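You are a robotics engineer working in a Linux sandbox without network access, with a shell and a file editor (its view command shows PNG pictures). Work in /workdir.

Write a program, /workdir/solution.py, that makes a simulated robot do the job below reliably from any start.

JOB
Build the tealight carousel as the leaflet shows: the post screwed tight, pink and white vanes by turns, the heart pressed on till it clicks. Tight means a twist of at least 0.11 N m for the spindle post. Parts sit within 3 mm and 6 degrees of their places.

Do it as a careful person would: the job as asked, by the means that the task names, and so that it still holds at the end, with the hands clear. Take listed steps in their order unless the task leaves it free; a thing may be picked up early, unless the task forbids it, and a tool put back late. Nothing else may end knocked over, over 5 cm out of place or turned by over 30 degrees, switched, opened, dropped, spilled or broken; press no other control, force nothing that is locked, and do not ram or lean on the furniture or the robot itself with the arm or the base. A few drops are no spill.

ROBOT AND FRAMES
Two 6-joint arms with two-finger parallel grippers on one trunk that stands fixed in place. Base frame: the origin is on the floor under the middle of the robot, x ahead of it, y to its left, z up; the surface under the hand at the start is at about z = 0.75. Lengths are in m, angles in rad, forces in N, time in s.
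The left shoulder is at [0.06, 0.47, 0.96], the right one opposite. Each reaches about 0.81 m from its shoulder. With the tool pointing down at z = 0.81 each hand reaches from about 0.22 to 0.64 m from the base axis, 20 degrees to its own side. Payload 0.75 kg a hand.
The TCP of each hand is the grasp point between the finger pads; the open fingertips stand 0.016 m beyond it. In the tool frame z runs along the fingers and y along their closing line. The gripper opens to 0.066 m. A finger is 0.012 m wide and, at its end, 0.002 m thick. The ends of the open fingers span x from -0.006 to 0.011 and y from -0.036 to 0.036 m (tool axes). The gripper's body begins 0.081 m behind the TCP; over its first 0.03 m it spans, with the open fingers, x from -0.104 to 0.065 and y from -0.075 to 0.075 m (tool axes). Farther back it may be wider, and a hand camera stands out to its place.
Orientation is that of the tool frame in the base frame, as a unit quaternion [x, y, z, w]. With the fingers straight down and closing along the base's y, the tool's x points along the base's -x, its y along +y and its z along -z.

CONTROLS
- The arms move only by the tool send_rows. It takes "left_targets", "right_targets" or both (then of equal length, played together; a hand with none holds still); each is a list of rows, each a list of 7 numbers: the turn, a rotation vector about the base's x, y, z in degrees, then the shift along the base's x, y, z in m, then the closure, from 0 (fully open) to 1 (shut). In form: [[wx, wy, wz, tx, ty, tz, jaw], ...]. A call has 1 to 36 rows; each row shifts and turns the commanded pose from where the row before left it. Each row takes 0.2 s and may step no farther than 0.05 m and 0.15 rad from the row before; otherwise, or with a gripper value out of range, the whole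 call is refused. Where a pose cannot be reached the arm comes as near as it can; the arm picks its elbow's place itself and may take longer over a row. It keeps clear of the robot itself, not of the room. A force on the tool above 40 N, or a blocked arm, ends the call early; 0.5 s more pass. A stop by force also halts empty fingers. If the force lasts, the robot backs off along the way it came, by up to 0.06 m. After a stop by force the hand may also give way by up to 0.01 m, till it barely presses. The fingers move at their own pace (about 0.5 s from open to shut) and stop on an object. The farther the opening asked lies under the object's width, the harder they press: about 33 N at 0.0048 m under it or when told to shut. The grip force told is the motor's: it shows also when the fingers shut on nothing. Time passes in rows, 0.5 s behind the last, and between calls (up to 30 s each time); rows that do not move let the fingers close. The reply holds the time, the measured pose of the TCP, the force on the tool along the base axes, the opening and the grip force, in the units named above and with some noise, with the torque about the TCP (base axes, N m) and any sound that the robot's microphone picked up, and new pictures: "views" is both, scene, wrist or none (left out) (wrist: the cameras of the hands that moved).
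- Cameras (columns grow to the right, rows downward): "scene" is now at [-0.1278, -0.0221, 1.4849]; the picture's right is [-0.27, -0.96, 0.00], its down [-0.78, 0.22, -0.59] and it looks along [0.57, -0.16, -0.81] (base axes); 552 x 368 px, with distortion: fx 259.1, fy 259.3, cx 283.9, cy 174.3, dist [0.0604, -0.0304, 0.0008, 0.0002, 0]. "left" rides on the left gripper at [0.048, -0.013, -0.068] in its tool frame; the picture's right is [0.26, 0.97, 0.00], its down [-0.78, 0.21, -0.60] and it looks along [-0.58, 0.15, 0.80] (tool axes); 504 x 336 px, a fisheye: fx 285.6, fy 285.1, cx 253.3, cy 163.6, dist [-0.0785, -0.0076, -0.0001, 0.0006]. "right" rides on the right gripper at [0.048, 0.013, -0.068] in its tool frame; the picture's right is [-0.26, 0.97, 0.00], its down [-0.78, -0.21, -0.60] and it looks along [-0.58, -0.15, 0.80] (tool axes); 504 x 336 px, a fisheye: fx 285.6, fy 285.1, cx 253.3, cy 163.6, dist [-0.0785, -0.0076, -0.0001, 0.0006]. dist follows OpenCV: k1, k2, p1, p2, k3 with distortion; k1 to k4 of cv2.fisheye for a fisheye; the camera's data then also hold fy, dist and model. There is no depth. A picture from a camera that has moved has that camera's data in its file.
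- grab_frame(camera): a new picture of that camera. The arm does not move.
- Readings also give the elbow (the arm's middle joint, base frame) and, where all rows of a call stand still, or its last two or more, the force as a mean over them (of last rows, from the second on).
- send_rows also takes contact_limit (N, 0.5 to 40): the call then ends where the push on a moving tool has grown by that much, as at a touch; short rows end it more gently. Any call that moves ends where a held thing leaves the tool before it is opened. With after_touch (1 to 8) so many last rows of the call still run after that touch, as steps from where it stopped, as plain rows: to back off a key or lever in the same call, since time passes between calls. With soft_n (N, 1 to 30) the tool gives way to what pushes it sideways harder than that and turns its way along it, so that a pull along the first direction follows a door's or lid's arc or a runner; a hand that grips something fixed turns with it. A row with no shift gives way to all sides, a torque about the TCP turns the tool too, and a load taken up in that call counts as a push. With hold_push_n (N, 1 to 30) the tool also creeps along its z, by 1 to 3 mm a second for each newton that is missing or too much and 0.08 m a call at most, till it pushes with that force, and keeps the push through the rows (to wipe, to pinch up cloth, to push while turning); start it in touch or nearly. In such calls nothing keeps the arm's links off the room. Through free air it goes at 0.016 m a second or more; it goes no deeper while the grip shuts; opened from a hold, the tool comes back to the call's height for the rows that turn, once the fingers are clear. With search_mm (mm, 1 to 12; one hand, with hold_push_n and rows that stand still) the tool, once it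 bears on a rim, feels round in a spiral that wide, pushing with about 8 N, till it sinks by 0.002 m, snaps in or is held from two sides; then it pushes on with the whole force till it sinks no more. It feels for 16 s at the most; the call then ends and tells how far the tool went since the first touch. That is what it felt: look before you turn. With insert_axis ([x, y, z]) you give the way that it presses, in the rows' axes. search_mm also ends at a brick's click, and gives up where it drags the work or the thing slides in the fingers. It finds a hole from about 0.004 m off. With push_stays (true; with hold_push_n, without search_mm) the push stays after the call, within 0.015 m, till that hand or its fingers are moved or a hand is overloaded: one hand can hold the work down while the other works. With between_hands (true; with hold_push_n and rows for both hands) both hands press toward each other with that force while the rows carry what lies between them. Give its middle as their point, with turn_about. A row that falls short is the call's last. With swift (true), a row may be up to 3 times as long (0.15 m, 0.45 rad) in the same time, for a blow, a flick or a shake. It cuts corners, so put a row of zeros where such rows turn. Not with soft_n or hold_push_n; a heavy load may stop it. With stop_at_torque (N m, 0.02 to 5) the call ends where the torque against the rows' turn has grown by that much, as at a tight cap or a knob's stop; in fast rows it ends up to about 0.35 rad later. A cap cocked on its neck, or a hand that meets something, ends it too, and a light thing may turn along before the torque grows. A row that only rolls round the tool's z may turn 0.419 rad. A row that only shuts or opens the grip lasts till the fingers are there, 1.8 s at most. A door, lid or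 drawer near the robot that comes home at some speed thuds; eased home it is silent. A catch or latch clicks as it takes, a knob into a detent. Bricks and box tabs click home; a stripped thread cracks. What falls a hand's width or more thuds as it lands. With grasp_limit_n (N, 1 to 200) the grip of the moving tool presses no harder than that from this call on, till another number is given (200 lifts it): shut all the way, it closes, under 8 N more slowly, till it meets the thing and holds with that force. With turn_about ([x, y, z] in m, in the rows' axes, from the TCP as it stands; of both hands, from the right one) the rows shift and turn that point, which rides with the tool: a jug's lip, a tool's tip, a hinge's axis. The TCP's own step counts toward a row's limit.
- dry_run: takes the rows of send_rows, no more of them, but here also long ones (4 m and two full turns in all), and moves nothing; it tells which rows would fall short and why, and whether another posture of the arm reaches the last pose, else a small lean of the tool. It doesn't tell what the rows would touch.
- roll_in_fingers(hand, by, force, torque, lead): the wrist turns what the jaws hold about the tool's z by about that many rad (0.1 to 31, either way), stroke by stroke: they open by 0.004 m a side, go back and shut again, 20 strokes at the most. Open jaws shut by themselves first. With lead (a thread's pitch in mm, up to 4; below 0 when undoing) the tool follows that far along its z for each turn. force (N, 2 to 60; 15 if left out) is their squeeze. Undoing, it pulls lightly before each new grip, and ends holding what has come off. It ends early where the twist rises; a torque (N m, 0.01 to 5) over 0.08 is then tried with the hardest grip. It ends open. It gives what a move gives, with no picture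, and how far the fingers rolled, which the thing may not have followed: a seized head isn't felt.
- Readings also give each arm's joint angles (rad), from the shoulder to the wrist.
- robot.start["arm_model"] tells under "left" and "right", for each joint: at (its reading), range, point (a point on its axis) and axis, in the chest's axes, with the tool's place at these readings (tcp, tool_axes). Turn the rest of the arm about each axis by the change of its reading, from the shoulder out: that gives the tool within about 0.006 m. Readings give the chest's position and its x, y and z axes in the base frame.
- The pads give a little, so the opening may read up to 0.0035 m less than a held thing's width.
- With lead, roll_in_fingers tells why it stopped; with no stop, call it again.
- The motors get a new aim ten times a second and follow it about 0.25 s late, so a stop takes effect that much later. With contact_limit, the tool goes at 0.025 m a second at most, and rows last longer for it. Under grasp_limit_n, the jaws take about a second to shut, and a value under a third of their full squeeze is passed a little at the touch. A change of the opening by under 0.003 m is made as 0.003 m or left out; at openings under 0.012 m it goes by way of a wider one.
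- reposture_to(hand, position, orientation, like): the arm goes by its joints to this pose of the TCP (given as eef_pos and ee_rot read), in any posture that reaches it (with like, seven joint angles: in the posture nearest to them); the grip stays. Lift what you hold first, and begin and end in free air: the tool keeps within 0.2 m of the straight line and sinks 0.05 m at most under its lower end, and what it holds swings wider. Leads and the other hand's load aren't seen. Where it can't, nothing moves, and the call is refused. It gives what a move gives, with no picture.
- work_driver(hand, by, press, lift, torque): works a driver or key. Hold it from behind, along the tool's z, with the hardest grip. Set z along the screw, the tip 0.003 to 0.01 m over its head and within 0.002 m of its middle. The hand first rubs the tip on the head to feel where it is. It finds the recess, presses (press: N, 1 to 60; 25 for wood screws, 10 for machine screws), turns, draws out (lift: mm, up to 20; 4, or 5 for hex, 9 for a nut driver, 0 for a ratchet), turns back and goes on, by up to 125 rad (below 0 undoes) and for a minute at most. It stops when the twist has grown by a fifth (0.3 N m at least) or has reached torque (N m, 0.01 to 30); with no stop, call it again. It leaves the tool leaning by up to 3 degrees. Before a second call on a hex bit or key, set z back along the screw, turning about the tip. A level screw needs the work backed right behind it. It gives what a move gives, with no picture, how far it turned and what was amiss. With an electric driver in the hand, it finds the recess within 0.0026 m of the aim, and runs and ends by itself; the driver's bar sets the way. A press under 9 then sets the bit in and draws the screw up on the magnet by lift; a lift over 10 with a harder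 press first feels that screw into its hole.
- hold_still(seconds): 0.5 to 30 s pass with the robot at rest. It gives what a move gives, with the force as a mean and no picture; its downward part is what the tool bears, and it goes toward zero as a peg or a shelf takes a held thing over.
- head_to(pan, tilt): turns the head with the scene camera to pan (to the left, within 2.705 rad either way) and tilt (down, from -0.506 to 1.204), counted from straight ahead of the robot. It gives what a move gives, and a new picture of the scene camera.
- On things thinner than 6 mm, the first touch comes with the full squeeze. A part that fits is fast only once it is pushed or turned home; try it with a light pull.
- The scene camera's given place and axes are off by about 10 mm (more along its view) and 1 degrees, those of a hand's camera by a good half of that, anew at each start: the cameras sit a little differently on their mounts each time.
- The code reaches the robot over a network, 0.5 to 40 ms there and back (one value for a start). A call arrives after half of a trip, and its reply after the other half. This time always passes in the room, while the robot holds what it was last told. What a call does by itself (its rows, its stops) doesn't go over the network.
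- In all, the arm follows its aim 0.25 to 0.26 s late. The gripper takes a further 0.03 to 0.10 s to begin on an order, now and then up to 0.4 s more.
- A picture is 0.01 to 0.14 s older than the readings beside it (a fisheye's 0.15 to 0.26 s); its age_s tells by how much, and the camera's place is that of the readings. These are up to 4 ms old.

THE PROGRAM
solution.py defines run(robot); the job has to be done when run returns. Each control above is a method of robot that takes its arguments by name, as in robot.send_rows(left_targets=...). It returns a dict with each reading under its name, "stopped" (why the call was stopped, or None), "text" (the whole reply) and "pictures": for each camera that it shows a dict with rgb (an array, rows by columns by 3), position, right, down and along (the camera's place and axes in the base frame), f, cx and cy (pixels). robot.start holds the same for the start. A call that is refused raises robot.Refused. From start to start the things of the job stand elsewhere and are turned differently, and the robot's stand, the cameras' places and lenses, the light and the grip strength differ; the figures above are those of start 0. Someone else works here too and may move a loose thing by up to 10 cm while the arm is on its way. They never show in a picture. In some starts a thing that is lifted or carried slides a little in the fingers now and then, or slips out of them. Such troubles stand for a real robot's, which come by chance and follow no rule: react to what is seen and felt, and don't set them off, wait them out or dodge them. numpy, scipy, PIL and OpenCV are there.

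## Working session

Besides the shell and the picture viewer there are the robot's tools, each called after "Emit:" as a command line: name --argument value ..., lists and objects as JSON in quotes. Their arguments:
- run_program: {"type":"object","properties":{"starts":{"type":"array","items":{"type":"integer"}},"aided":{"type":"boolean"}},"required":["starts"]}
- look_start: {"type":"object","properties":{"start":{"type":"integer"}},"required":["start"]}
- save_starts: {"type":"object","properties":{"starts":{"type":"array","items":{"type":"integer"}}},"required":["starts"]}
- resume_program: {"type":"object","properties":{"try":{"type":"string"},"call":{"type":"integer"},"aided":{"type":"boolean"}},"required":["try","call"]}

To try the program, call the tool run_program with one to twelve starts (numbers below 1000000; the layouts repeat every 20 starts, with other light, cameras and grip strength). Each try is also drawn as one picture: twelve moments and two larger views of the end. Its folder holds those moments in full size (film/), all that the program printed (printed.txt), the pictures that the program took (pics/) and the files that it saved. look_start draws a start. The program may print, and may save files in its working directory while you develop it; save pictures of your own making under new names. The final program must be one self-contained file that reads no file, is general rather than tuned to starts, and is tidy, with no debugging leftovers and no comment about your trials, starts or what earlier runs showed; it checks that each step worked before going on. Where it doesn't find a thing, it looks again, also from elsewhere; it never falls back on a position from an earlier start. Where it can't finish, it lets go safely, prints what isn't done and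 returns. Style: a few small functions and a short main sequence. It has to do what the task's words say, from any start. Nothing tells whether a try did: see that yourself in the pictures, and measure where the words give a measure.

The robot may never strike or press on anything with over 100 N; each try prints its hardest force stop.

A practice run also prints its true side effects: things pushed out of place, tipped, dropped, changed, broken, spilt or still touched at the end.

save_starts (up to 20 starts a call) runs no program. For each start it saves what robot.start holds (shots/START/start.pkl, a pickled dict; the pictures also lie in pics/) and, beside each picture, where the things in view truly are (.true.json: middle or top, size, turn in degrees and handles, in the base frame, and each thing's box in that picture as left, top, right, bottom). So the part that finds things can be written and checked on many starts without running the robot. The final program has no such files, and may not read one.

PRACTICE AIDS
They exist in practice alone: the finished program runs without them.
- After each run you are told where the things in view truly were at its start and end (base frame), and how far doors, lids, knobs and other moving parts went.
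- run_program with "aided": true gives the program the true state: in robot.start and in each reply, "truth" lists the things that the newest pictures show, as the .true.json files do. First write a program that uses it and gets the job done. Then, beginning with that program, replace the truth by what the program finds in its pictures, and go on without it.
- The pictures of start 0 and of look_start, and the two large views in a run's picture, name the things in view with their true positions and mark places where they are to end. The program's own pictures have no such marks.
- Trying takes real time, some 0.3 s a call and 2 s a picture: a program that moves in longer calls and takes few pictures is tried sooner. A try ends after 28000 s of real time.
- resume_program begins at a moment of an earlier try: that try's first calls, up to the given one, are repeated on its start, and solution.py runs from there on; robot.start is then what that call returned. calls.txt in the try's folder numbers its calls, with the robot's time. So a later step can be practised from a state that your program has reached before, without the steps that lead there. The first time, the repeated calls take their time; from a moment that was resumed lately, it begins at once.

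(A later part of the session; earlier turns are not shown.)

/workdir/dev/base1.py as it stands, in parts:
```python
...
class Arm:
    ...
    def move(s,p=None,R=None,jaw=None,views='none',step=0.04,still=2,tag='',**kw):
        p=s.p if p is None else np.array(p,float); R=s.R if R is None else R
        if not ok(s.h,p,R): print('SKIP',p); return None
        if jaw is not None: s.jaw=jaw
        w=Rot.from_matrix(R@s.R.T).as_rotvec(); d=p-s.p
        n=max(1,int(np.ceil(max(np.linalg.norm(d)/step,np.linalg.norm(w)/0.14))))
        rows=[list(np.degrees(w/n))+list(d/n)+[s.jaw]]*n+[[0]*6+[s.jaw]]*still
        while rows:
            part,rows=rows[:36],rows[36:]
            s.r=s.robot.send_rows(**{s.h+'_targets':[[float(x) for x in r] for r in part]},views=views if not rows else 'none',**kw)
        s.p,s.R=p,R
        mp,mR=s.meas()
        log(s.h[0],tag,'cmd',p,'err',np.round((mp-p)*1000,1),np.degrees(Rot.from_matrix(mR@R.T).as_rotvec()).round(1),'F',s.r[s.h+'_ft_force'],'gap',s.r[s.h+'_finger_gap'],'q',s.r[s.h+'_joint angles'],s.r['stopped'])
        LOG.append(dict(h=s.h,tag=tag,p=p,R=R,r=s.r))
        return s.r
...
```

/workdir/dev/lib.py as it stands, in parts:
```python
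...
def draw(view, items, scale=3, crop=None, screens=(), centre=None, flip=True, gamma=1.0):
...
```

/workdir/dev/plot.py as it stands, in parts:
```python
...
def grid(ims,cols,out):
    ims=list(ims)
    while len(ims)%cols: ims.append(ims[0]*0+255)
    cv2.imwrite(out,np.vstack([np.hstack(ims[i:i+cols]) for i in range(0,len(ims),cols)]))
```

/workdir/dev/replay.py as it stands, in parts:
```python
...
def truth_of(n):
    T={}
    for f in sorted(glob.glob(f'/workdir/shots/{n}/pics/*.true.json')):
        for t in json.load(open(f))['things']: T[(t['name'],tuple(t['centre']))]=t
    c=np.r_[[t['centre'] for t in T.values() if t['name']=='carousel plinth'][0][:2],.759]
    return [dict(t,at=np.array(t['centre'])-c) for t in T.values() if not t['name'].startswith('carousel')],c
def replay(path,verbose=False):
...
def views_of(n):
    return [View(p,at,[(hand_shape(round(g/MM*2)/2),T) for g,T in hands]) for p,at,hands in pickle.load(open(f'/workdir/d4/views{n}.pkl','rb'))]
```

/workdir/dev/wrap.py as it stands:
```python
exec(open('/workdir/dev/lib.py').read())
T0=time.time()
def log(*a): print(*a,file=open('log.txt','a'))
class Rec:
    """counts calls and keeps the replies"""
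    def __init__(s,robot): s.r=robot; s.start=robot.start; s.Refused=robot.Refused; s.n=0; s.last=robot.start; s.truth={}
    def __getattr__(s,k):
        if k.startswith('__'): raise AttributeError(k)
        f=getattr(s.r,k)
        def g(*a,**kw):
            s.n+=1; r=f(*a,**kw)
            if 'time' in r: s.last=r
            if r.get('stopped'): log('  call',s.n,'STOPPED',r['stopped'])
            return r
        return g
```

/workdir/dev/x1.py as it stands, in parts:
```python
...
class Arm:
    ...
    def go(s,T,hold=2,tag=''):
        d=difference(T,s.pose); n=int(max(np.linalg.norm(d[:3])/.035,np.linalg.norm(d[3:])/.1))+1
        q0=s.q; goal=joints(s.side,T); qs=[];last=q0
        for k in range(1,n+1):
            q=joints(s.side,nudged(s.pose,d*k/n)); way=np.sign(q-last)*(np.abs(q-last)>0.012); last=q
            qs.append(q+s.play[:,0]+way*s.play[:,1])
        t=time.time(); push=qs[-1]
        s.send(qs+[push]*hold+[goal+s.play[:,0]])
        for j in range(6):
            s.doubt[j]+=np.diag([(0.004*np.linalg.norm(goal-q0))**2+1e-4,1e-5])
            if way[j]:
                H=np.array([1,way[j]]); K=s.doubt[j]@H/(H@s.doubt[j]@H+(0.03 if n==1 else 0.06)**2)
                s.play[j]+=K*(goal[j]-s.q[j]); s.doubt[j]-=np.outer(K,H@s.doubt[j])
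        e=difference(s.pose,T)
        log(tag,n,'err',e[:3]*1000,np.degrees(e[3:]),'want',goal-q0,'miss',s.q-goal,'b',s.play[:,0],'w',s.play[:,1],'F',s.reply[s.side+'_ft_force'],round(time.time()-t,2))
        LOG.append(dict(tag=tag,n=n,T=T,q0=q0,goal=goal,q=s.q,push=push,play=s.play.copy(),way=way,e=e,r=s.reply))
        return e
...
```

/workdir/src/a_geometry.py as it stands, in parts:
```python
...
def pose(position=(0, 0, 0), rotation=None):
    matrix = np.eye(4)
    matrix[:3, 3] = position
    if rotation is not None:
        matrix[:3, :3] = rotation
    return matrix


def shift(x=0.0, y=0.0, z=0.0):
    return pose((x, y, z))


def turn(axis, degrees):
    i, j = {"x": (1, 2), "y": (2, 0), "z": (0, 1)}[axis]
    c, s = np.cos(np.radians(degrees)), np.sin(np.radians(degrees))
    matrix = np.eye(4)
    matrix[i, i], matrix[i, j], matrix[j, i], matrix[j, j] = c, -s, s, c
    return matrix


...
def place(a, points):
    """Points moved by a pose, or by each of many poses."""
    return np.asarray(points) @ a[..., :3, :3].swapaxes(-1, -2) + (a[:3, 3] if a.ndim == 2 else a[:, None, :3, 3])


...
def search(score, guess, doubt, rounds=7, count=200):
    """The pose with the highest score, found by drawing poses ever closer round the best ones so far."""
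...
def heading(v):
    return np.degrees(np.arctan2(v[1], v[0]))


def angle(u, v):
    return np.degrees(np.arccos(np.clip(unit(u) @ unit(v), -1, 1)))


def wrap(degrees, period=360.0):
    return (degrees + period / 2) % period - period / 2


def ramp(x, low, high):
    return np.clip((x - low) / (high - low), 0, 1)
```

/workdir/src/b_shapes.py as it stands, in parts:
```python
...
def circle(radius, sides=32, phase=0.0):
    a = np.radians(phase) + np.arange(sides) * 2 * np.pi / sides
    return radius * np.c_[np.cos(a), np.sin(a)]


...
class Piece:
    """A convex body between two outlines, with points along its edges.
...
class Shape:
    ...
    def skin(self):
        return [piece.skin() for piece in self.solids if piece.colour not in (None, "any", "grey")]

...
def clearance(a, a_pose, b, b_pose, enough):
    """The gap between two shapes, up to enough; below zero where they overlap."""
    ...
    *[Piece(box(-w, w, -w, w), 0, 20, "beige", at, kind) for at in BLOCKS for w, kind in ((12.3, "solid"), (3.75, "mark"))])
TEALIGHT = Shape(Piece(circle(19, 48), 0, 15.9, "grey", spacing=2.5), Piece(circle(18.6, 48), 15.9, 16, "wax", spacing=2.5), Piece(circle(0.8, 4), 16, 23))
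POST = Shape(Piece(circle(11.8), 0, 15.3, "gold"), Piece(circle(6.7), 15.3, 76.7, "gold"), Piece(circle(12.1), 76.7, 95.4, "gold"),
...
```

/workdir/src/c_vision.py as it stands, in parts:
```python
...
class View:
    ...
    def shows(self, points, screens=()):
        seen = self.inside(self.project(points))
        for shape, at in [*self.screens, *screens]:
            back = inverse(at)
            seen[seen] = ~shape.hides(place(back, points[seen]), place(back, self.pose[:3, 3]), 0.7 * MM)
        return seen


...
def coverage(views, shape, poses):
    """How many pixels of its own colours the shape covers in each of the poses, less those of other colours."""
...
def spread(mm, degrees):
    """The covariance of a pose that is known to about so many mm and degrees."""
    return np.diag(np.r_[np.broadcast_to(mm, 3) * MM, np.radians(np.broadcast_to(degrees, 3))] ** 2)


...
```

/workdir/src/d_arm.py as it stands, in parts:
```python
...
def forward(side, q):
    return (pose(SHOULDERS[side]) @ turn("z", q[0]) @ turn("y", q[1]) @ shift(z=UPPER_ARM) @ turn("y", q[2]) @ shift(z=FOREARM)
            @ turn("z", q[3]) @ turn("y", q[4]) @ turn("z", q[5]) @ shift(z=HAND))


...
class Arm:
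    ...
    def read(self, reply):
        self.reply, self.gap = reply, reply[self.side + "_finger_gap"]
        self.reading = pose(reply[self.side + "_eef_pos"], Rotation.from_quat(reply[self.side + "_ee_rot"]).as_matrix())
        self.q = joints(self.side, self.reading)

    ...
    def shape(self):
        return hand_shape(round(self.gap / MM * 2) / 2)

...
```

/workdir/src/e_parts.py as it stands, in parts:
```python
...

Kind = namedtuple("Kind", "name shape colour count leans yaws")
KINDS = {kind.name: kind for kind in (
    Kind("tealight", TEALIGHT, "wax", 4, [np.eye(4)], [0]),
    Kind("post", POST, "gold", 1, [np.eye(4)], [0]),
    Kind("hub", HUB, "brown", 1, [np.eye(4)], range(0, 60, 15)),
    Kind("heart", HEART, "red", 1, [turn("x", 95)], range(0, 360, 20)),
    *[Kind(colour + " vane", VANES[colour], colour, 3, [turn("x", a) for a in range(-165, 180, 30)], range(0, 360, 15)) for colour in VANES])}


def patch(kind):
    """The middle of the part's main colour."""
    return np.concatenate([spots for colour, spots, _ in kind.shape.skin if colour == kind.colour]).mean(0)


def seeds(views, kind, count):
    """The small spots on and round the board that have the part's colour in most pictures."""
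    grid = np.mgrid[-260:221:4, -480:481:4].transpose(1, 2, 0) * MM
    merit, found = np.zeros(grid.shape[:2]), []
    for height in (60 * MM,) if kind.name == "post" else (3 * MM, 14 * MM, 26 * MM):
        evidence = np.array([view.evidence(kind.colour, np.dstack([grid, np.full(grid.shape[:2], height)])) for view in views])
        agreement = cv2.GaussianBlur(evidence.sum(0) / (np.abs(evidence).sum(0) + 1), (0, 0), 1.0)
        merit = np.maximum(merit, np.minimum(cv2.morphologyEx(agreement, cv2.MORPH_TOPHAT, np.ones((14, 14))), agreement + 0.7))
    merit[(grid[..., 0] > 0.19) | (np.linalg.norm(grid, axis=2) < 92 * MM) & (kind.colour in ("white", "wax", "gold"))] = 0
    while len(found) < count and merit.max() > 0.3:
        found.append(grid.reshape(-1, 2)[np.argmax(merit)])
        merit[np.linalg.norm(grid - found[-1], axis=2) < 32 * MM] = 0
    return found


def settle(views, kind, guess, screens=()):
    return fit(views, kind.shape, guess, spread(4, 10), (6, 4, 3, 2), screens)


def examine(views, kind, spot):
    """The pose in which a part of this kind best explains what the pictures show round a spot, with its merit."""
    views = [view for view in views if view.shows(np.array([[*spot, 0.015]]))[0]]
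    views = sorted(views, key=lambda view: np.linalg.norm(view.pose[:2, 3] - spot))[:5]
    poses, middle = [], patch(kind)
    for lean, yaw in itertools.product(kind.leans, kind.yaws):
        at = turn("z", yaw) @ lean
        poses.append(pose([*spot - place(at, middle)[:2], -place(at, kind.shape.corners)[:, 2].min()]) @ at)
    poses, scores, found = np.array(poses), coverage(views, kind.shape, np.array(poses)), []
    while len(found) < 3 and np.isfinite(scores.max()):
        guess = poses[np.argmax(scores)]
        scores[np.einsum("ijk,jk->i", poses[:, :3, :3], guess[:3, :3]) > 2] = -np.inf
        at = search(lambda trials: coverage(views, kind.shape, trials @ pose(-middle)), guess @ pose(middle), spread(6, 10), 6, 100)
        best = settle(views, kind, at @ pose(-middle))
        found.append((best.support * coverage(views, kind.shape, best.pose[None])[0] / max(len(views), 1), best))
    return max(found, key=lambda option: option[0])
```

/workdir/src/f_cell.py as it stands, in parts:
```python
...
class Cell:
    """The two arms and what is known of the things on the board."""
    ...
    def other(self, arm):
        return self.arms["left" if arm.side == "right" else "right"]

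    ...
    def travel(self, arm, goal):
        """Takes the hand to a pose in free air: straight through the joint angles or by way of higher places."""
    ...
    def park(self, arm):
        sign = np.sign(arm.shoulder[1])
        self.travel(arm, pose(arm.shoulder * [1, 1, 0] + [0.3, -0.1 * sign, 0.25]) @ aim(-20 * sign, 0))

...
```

```bash
cd /workdir && rm -f v/*.png && python3 - <<'E'
s=open('src/e_parts.py').read()
s=s.replace('''        best = settle(views, kind, at @ pose(-middle))
        found.append((best.support * coverage(views, kind.shape, best.pose[None])[0] / max(len(views), 1), best))
''','''        best = settle(views, kind, at @ pose(-middle))
        if "vane" in kind.name:
            best = max(best, settle(views, kind, best.pose @ shift(z=12.8 * MM) @ turn("x", 180)), key=lambda option: option.support)
        found.append((best.support ** 3 * coverage(views, kind.shape, best.pose[None])[0] / max(len(views), 1), best))
''')
open('src/e_parts.py','w').write(s)
E
cat > dev/t23.py <<'E'
exec(open('/workdir/dev/replay.py').read())
ims=[]
for n in (2,9,11,13,19):
    V=views_of(n); T,c=truth_of(n); kind=KINDS['white vane']
    F=[examine(V,kind,s)[1] for s in seeds(V,kind,8)]
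    for t in T:
        if t['name']==kind.name and min(np.linalg.norm(place(f.pose,kind.shape.middle)-t['at'])+(f.support<.7) for f in F)>.004:
            print(n,t['at'],t['yaw'],t['tilt'])
            W=sorted([v for v in V if v.shows(t['at'][None])[0]],key=lambda v:np.linalg.norm(v.pose[:2,3]-t['at'][:2]))
            ims+=[draw(v,[],2,(240,200),centre=t['at']) for v in (W*6)[:6]]
grid(ims,6,'v/a.png')
E
python3 dev/t23.py
```

```text
2 [-0.012  0.12   0.011] 169.0 75
2 [-0.034 -0.232  0.021] 0.0 2
9 [-0.034 -0.232  0.021] 0.0 2
11 [-0.069 -0.251  0.019] -26.0 27
13 [-0.131 -0.21   0.011] 105.0 75
13 [0.021 0.274 0.011] -91.0 75
19 [0.024 0.154 0.011] -25.0 75
19 [-0.08   0.333  0.012] -167.0 170
```

View /workdir/v/a.png

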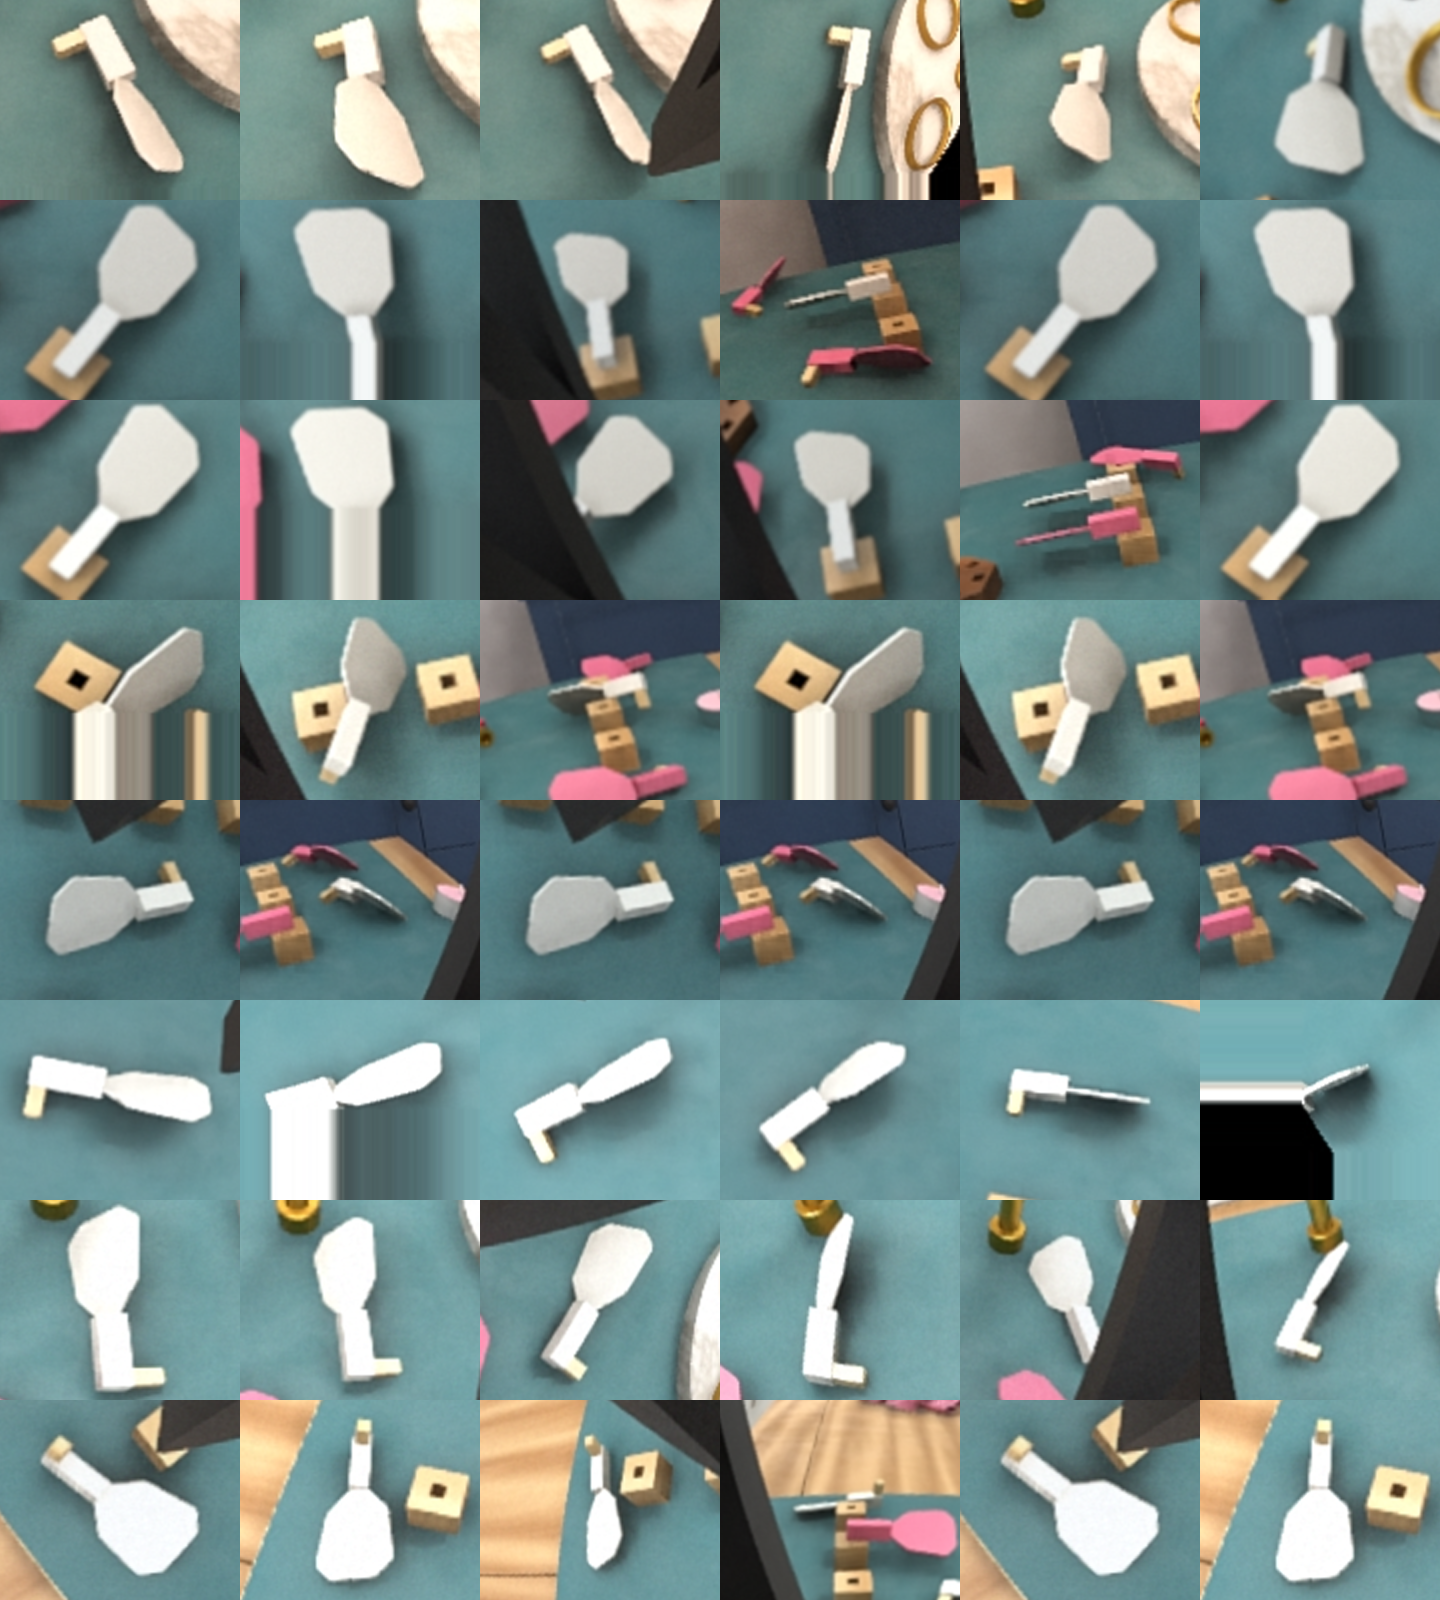

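```bash
cd /workdir && python3 - <<'E'
s=open('src/e_parts.py').read()
i=s.index('def settle')
s=s[:i]+'''def weigh(views, kind, guess):
    """The fit from this guess and its merit."""
    found = fit(views, kind.shape, guess, spread(4, 10), (6, 4, 3, 2), [(KIT, np.eye(4))])
    sunk = ramp(-clearance(kind.shape, found.pose, ROOM, np.eye(4), 0), 2 * MM, 6 * MM)
    return (1 - 0.7 * sunk) * found.support ** 3 * coverage(views, kind.shape, found.pose[None])[0] / max(len(views), 1), kind, found


def examine(views, kind, spot):
    """The poses in which a part of this kind best explains what the pictures show round a spot."""
    views = [view for view in views if view.shows(np.array([[*spot, 0.015]]))[0]]
    views = sorted(views, key=lambda view: np.linalg.norm(view.pose[:2, 3] - spot))[:5]
    middle = np.concatenate([spots for colour, spots, _ in kind.shape.skin if colour == kind.colour]).mean(0)
    poses = [turn("z", yaw) @ lean for lean in kind.leans for yaw in kind.yaws]
    poses = np.array([shift(*spot - place(at, middle)[:2], -place(at, kind.shape.corners)[:, 2].min()) @ at for at in poses])
    scores, options = coverage(views, kind.shape, poses), []
    for _ in range(3):
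        if views and np.isfinite(scores.max()):
            guess = poses[np.argmax(scores)]
            scores[np.einsum("ijk,jk->i", poses[:, :3, :3], guess[:3, :3]) > 2] = -np.inf
            at = search(lambda trials: coverage(views, kind.shape, trials @ pose(-middle)), guess @ pose(middle), spread(6, 10), 6, 100)
            options.append(weigh(views, kind, at @ pose(-middle)))
            if "vane" in kind.name and options[-1][2].support > 0.45:
                options.append(weigh(views, kind, options[-1][2].pose @ shift(z=12.8 * MM) @ turn("x", 180)))
    return options


class Part:
    def __init__(self, kind, at):
        self.kind, self.shape, self.pose = kind, kind.shape, at
        self.held, self.in_hand, self.fitted = None, None, False

    @property
    def middle(self):
        return place(self.pose, self.shape.middle)


def find_parts(views, known):
    """The parts that the pictures show and that the known ones still lack."""
    def lacking(kind):
        return kind.count - sum(part.kind is kind for part in parts)

    parts, options = list(known), []
    for kind in filter(lacking, KINDS.values()):
        for spot in seeds(views, kind, 14 if kind.colour in ("white", "wax") else kind.count + 3):
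            options += examine(views, kind, spot)
    for merit, kind, found in sorted(options, key=lambda option: -option[0]):
        new = Part(kind, found.pose)
        if merit > 0 and found.support > 0.5 and lacking(kind) and all(np.linalg.norm(new.middle - p.middle) > 0.024 for p in parts):
            new.found = merit, found
            parts.append(new)
    return parts[len(known):]
'''
i=s.index('def patch'); j=s.index('def seeds'); s=s[:i]+s[j:]
open('src/e_parts.py','w').write(s)
E
cat > dev/t22.py <<'E'
exec(open('/workdir/dev/replay.py').read())
import sys
for n in map(int,sys.argv[1:]):
    V=views_of(n); T,c=truth_of(n); t0=time.time(); P=find_parts(V,[]); out=[]
    for t in T:
        p=min([p for p in P if p.kind.name in t['name']] or P,key=lambda p:np.linalg.norm(t['at']-p.middle)); e=np.linalg.norm(t['at']-p.middle)*1000; a=angle(p.pose[:3,2],UP)-t['tilt']
        if e>2.6 or abs(a)>6: out.append('%s e%.0f a%.0f s%.2f tilt%d'%(t['name'],e,a,p.found[1].support,t['tilt']))
    print(n,len(P),'min support %.2f'%min(p.found[1].support for p in P),out,'%.0fs'%(time.time()-t0))
    pickle.dump([(p.kind.name,p.pose) for p in P],open(f'/workdir/d4/parts{n}.pkl','wb'))
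E
export OMP_NUM_THREADS=1; (python3 dev/t22.py 0 1 2 3 4 5 6 7 8 9 > /tmp/a.txt & python3 dev/t22.py 10 11 12 13 14 15 16 17 18 19 > /tmp/b.txt; wait); cat /tmp/a.txt /tmp/b.txt
```

```text
0 11 min support 0.67 ['white vane e3 a0 s0.93 tilt75', 'pink vane e260 a-8 s0.89 tilt83', 'white vane e99 a0 s0.93 tilt75'] 25s
1 13 min support 0.57 [] 22s
2 12 min support 0.50 ['pink vane e201 a-1 s0.83 tilt75', 'white vane e203 a-1 s0.95 tilt75', 'white vane e3 a0 s0.93 tilt2', 'pink vane e4 a-1 s0.83 tilt75', 'white vane e3 a-1 s0.95 tilt75'] 24s
3 13 min support 0.59 [] 24s
4 13 min support 0.62 ['white vane e3 a0 s0.98 tilt2'] 19s
5 13 min support 0.65 [] 19s
6 12 min support 0.68 ['white vane e145 a65 s0.91 tilt9'] 26s
7 13 min support 0.70 [] 22s
8 13 min support 0.55 [] 24s
9 12 min support 0.67 ['pink vane e144 a24 s0.90 tilt2'] 24s
10 12 min support 0.69 ['pink vane e210 a72 s0.95 tilt2'] 19s
11 13 min support 0.51 ['white vane e394 a48 s0.93 tilt27'] 20s
12 12 min support 0.62 ['pink vane e205 a14 s0.92 tilt2'] 18s
13 13 min support 0.56 [] 21s
14 12 min support 0.58 ['pink vane e348 a73 s0.95 tilt2', 'white vane e3 a-1 s0.92 tilt75'] 24s
15 13 min support 0.57 [] 20s
16 13 min support 0.62 [] 28s
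17 13 min support 0.59 [] 23s
18 12 min support 0.61 ['pink vane e181 a-38 s0.98 tilt40'] 26s
19 13 min support 0.59 [] 26s
```

```bash
cd /workdir && python3 - <<'E'
s=open('src/e_parts.py').read()
i=s.index('def find_parts')
s=s[:i]+'''def find_parts(views, known):
    """The parts that the pictures show and that the known ones still lack: the clear ones at once, then the best of the rest."""
    def lacking(kind):
        return kind.count - sum(part.kind is kind for part in parts)

    def admit(options, support):
        for merit, kind, found in sorted(options, key=lambda option: -option[0]):
            new = Part(kind, found.pose)
            if merit > 0 and found.support > support and lacking(kind) and all(np.linalg.norm(new.middle - p.middle) > 0.024 for p in parts):
                new.found = merit, found
                parts.append(new)

    parts, unclear = list(known), []
    for kind in filter(lacking, KINDS.values()):
        for spot in seeds(views, kind, 20):
            taken = [np.linalg.norm(place(p.pose, p.shape.points)[:, :2] - spot, axis=1).min() < 0.012 for p in parts if p.kind is kind]
            if lacking(kind) and not any(taken):
                options = examine(views, kind, spot)
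                admit(options, 0.75 if "vane" in kind.name else 0.6)
                unclear += options
    admit(unclear, 0.52)
    return parts[len(known):]
'''
s=s.replace('''    Kind("tealight", TEALIGHT, "wax", 4, [np.eye(4)], [0]),
''','').replace('''for colour in VANES])}''','''for colour in VANES],
    Kind("tealight", TEALIGHT, "wax", 4, [np.eye(4)], [0]))}''')
open('src/e_parts.py','w').write(s)
E
export OMP_NUM_THREADS=1; (python3 dev/t22.py 0 1 2 3 4 5 6 7 8 9 > /tmp/a.txt & python3 dev/t22.py 10 11 12 13 14 15 16 17 18 19 > /tmp/b.txt; wait); cat /tmp/a.txt /tmp/b.txt
```

```text
0 13 min support 0.52 ['white vane e3 a0 s0.93 tilt75', 'white vane e99 a0 s0.93 tilt75'] 23s
1 13 min support 0.58 [] 13s
2 11 min support 0.60 ['pink tealight e95 a3 s0.60 tilt0', 'white vane e203 a-1 s0.93 tilt75', 'pink vane e404 a65 s0.78 tilt9', 'white vane e3 a0 s0.93 tilt2', 'pink vane e4 a-1 s0.83 tilt75'] 18s
3 13 min support 0.59 [] 12s
4 13 min support 0.60 ['white vane e3 a0 s0.98 tilt2'] 21s
5 13 min support 0.64 [] 11s
6 13 min support 0.52 ['white vane e145 a65 s0.91 tilt9'] 15s
7 13 min support 0.71 [] 10s
8 13 min support 0.55 [] 15s
9 13 min support 0.67 [] 15s
10 13 min support 0.68 [] 14s
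11 12 min support 0.58 ['white vane e5 a-0 s0.85 tilt75', 'white vane e395 a48 s0.85 tilt27'] 23s
12 13 min support 0.62 [] 9s
13 13 min support 0.55 [] 12s
14 12 min support 0.52 ['pink vane e348 a73 s0.95 tilt2', 'white vane e388 a34 s0.93 tilt40', 'white vane e3 a-1 s0.92 tilt75'] 20s
15 13 min support 0.57 [] 9s
16 13 min support 0.62 [] 8s
17 13 min support 0.59 [] 9s
18 12 min support 0.61 ['pink vane e181 a-39 s0.95 tilt40'] 11s
19 13 min support 0.59 [] 14s
```

```bash
cd /workdir && rm -f v/*.png && cat > dev/t23.py <<'E'
exec(open('/workdir/dev/replay.py').read())
import sys
ims=[]
for n in map(int,sys.argv[1:]):
    V=views_of(n); T,c=truth_of(n); P=[Part(KINDS[k],a) for k,a in pickle.load(open(f'd4/parts{n}.pkl','rb'))]
    for t in T:
        if min([np.linalg.norm(p.middle-t['at']) for p in P if p.kind.name in t['name']]+[1])>.0045:
            kind=next(k for k in KINDS.values() if k.name in t['name']); S=seeds(V,kind,20); d=[np.linalg.norm(s-t['at'][:2]) for s in S]; k=np.argmin(d)
            O=examine(V,kind,S[k]); print(n,t['name'],t['at'],t['yaw'],t['tilt'],'seed',k,round(d[k],3),[(int(m),round(f.support,2)) for m,_,f in O])
            W=sorted([v for v in V if v.shows(t['at'][None])[0]],key=lambda v:np.linalg.norm(v.pose[:2,3]-t['at'][:2])); f=max(O,key=lambda o:o[0])[2]
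            ims+=[draw(v,[(kind.shape,f.pose)],2,(240,170),centre=t['at']) for v in (W*6)[:6]]
grid(ims,6,'v/a.png')
E
python3 dev/t23.py 0 2 6 11 14 18
```

```text
0 white vane [0.011 0.313 0.011] 149.0 75 seed 4 0.025 [(3, np.float32(0.24)), (6, np.float32(0.29)), (1, np.float32(0.13))]
2 pink tealight [-0.104  0.132  0.011] 127.0 0 seed 3 0.006 [(129, np.float32(0.61))]
2 white vane [-0.012  0.12   0.011] 169.0 75 seed 4 0.028 [(3, np.float32(0.21)), (6, np.float32(0.31)), (58, np.float32(0.42))]
2 pink vane [-0.073  0.261  0.01 ] -169.0 9 seed 1 0.026 [(10, np.float32(0.3)), (4, np.float32(0.29)), (17, np.float32(0.44))]
6 white vane [-0.088  0.198  0.011] 8.0 9 seed 4 0.026 [(2, np.float32(0.24)), (1, np.float32(0.22)), (104, np.float32(0.47)), (62, np.float32(0.41))]
11 white vane [-0.025  0.14   0.011] -149.0 75 seed 3 0.012 [(926, np.float32(0.93)), (420, np.float32(0.74)), (420, np.float32(0.74)), (934, np.float32(0.93)), (5, np.float32(0.29))]
11 white vane [-0.069 -0.251  0.019] -26.0 27 seed 5 0.02 [(7, np.float32(0.29)), (5, np.float32(0.28)), (6, np.float32(0.3))]
14 pink vane [-0.034  0.232  0.021] 0.0 2 seed 6 0.022 [(2, np.float32(0.25)), (12, np.float32(0.28)), (19, np.float32(0.27))]
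14 white vane [ 0.017 -0.234  0.007] -24.0 40 seed 3 0.018 [(3, np.float32(0.24)), (5, np.float32(0.28)), (1, np.float32(0.2))]
18 pink vane [ 0.038 -0.336  0.007] -95.0 40 seed 4 0.021 [(10, np.float32(0.23)), (5, np.float32(0.29)), (13, np.float32(0.24))]
```

View /workdir/v/a.png

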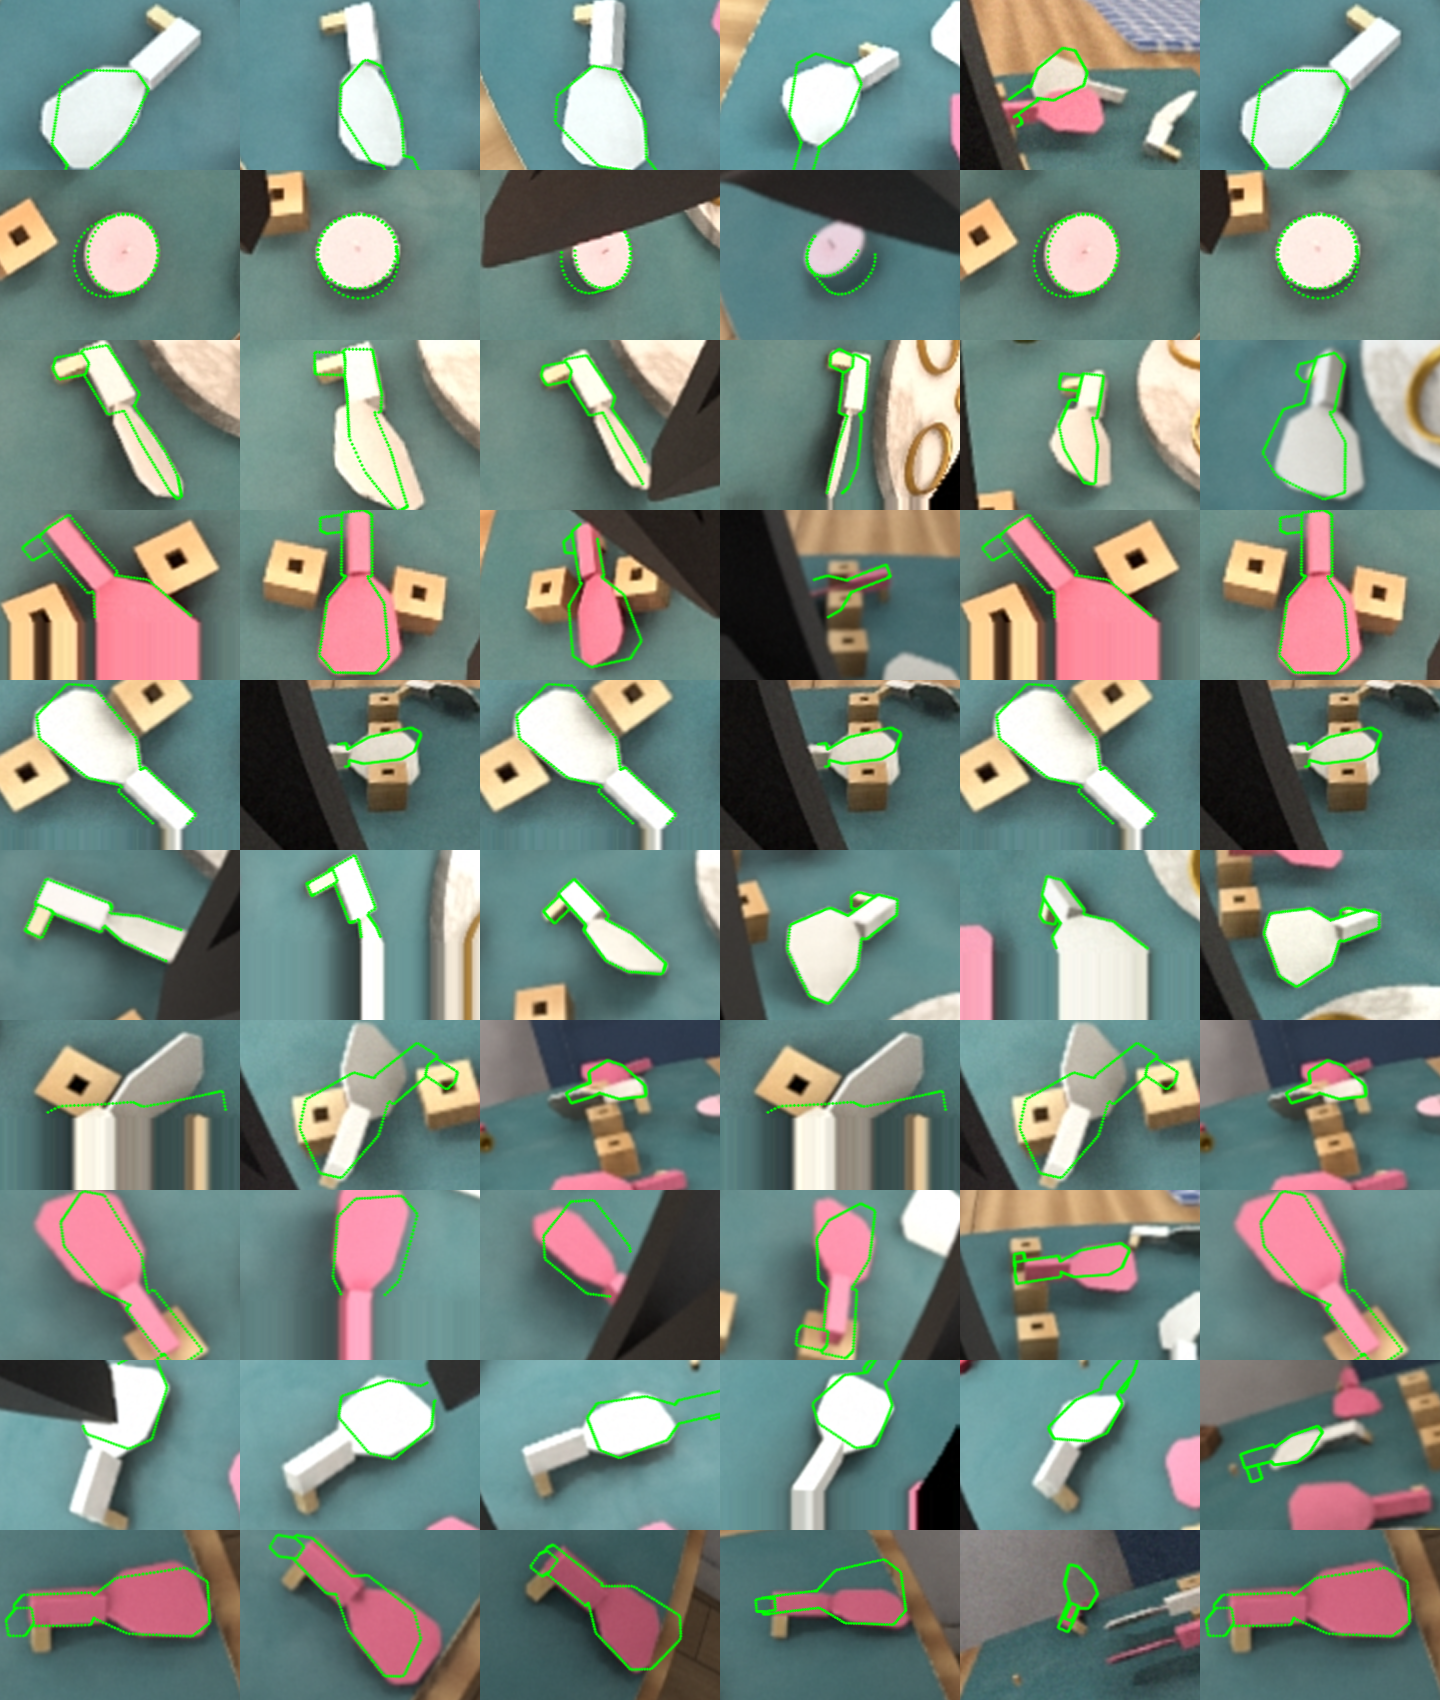

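```bash
cd /workdir && python3 - <<'E'
s=open('src/e_parts.py').read()
s=s.replace('''        found.append(grid.reshape(-1, 2)[np.argmax(merit)])
        merit[np.linalg.norm(grid - found[-1], axis=2) < 32 * MM] = 0
''','''        peak = np.argmax(merit)
        blobs = cv2.connectedComponents((merit > 0.55 * merit.max()).astype(np.uint8))[1]
        away = np.linalg.norm(grid - grid.reshape(-1, 2)[peak], axis=2)
        found.append(grid[(blobs == blobs.flat[peak]) & (away < 1.6 * kind.shape.radius)].mean(0))
        merit[np.minimum(away, np.linalg.norm(grid - found[-1], axis=2)) < 25 * MM] = 0
''')
s=s.replace("spread(4, 10), (6, 4, 3, 2), [(KIT","spread(4, 10), (10, 7, 5, 3, 2), [(KIT")
s=s.replace('''    for _ in range(3):
        if views and np.isfinite(scores.max()):''','''    for attempt in range(8):
        if views and np.isfinite(scores.max()) and (attempt < 2 or 0.22 < max(option[2].support for option in options) < 0.8):''')
s=s.replace("guess[:3, :3]) > 2] = -np.inf","guess[:3, :3]) > 2.2] = -np.inf").replace("spread(6, 10), 6, 100)","spread(7, 12), 6, 80)")
open('src/e_parts.py','w').write(s)
E
export OMP_NUM_THREADS=1; (python3 dev/t22.py 0 1 2 3 4 5 6 7 8 9 > /tmp/a.txt & python3 dev/t22.py 10 11 12 13 14 15 16 17 18 19 > /tmp/b.txt; wait); cat /tmp/a.txt /tmp/b.txt
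```

```text
0 13 min support 0.66 ['white vane e3 a-0 s0.91 tilt75'] 9s
1 13 min support 0.57 [] 15s
2 13 min support 0.57 ['pink tealight e95 a1 s0.60 tilt0', 'white vane e3 a0 s0.93 tilt2', 'pink vane e4 a-1 s0.79 tilt75'] 22s
3 13 min support 0.59 [] 20s
4 13 min support 0.64 ['pink tealight e1 a7 s0.85 tilt0', 'white vane e3 a0 s0.98 tilt2'] 7s
5 13 min support 0.64 [] 10s
6 13 min support 0.68 [] 8s
7 13 min support 0.71 [] 11s
8 13 min support 0.55 [] 9s
9 13 min support 0.67 [] 16s
10 13 min support 0.69 [] 8s
11 13 min support 0.58 [] 10s
12 13 min support 0.62 [] 7s
13 13 min support 0.56 [] 10s
14 13 min support 0.58 ['white vane e3 a-1 s0.92 tilt75'] 14s
15 13 min support 0.58 [] 11s
16 13 min support 0.62 [] 10s
17 13 min support 0.59 [] 11s
18 13 min support 0.61 [] 7s
19 13 min support 0.60 [] 14s
```

```bash
cd /workdir && rm -f v/*.png && cat > dev/t24.py <<'E'
exec(open('/workdir/dev/replay.py').read())
ims=[];R={}
for n in range(0,20,2):
    V=views_of(n); T,c=truth_of(n); P=[Part(KINDS[k],a) for k,a in pickle.load(open(f'd4/parts{n}.pkl','rb'))]
    for p in P:
        W=sorted([v for v in V if v.shows(p.middle[None])[0]],key=lambda v:np.linalg.norm(v.pose[:2,3]-p.middle[:2]))[:5]
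        if p.kind.name=='tealight' and p.pose[2,2]>.99:
            for r in (18,18.4,18.8,19.2):
                f=fit(W,Shape(Piece(circle(r,48),15.9,16,'wax')),p.pose,spread(4,10),(4,3,2)); R.setdefault(r,[]).append((f.support,place(f.pose,[0,0,.016])[2]*1000,angle(f.pose[:3,2],UP)))
        if p.kind.name=='heart' and n<8: ims+=[draw(v,[(p.shape,p.pose)],5,(300,260)) for v in W[:2]]+[draw(W[0],[],5,(300,260),centre=p.middle)]
grid(ims,6,'v/a.png')
for r in R: print(r,np.median(R[r],0),np.min(R[r],0))
E
python3 dev/t24.py
```

```text
18 [ 0.716 16.768  3.718] [ 0.595 13.883  0.654]
18.4 [ 0.824 16.125  1.899] [ 0.749 15.006  0.316]
18.8 [ 0.973 15.908  1.317] [ 0.894 15.157  0.185]
19.2 [ 1.    15.898  1.616] [ 0.931 14.951  0.54 ]
```

View /workdir/v/a.png

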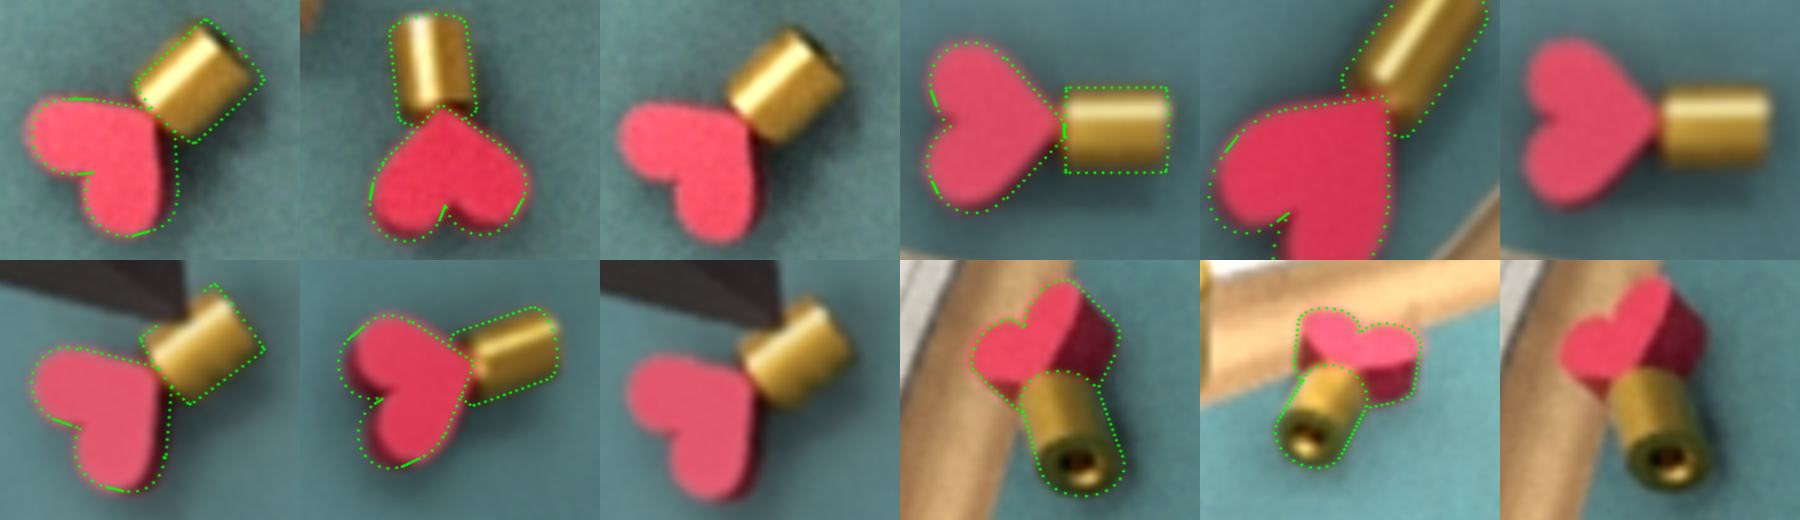

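```bash
cd /workdir && python3 - <<'E'
s=open('src/b_shapes.py').read()
s=s.replace('Piece(circle(19, 48), 0, 15.9, "grey", spacing=2.5), Piece(circle(18.6, 48), 15.9, 16, "wax", spacing=2.5)','Piece(circle(18.9, 48), 0, 15.9, spacing=4), Piece(circle(19, 48), 15.9, 16, "wax", spacing=2.5)')
s=s.replace('not in (None, "any", "grey")','not in (None, "any")')
open('src/b_shapes.py','w').write(s)
s=open('src/e_parts.py').read()
s=s.replace('"name shape colour count leans yaws"','"name shape colour count sure leans yaws"').replace('"gold", 1, [','"gold", 1, 0.62, [').replace('"brown", 1, [','"brown", 1, 0.62, [').replace('"red", 1, [','"red", 1, 0.62, [').replace('colour, 3, [','colour, 3, 0.75, [').replace('"wax", 4, [','"wax", 4, 0.82, [')
s=s.replace("def admit(options, support):","def admit(options, slack):").replace("found.support > support and","found.support > kind.sure - slack and").replace('admit(options, 0.75 if "vane" in kind.name else 0.6)','admit(options, 0.0)').replace("admit(unclear, 0.52)","admit(unclear, 0.12)")
open('src/e_parts.py','w').write(s)
E
cat > solution.py <<'E'
exec(open('/workdir/dev/wrap.py').read())
def run(robot):
    robot=Rec(robot); cell=Cell(robot); rng=np.random.default_rng(0); LOG=[]
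    try:
      for arm in cell.arms.values():
        cell.park(cell.other(arm)); s=np.sign(arm.shoulder[1]); az=heading(-arm.shoulder)
        for p,a,t in [([-.03,s*.03,.19],az,38),([-.08,s*.25,.16],az/2,10)]:
          T=pose(p)@aim(a,t); cell.travel(arm,T); q0=arm.q.copy(); c=q0.copy(); L=[]; LOG.append(L)
          for k in range(45):
            if k%3==0: c=q0+rng.uniform(-1,1,6)*[1,1.5,1.5,1,1,1]*(3 if k>=36 else 1)
            else: c=c+np.sign(c-arm.q)*rng.uniform(0,.3,6)*(rng.random(6)<.6)
            C=forward(arm.side,c); t0=time.time()
            r=robot.reposture_to(hand=arm.side,position=C[:3,3].tolist(),orientation=Rotation.from_matrix(C[:3,:3]).as_quat().tolist(),like=list(arm.reply[arm.side+'_joint angles']))
            arm.read(r); L.append((r['time'],c,arm.q,np.array(r[arm.side+'_joint angles']),np.array(r[arm.side+'_ft_force']),time.time()-t0))
            if k<2: log(r['text'])
          arm.command=C
    finally: pickle.dump(LOG,open('log.pkl','wb'))
E
export OMP_NUM_THREADS=1; python3 dev/t22.py 2 4 8 11
```

```text
2 13 min support 0.68 ['white vane e3 a0 s0.93 tilt2', 'pink vane e4 a-1 s0.79 tilt75', 'white vane e3 a-1 s0.93 tilt75'] 13s
4 13 min support 0.78 ['white vane e3 a0 s0.98 tilt2'] 6s
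8 13 min support 0.67 [] 6s
11 13 min support 0.74 [] 11s
```

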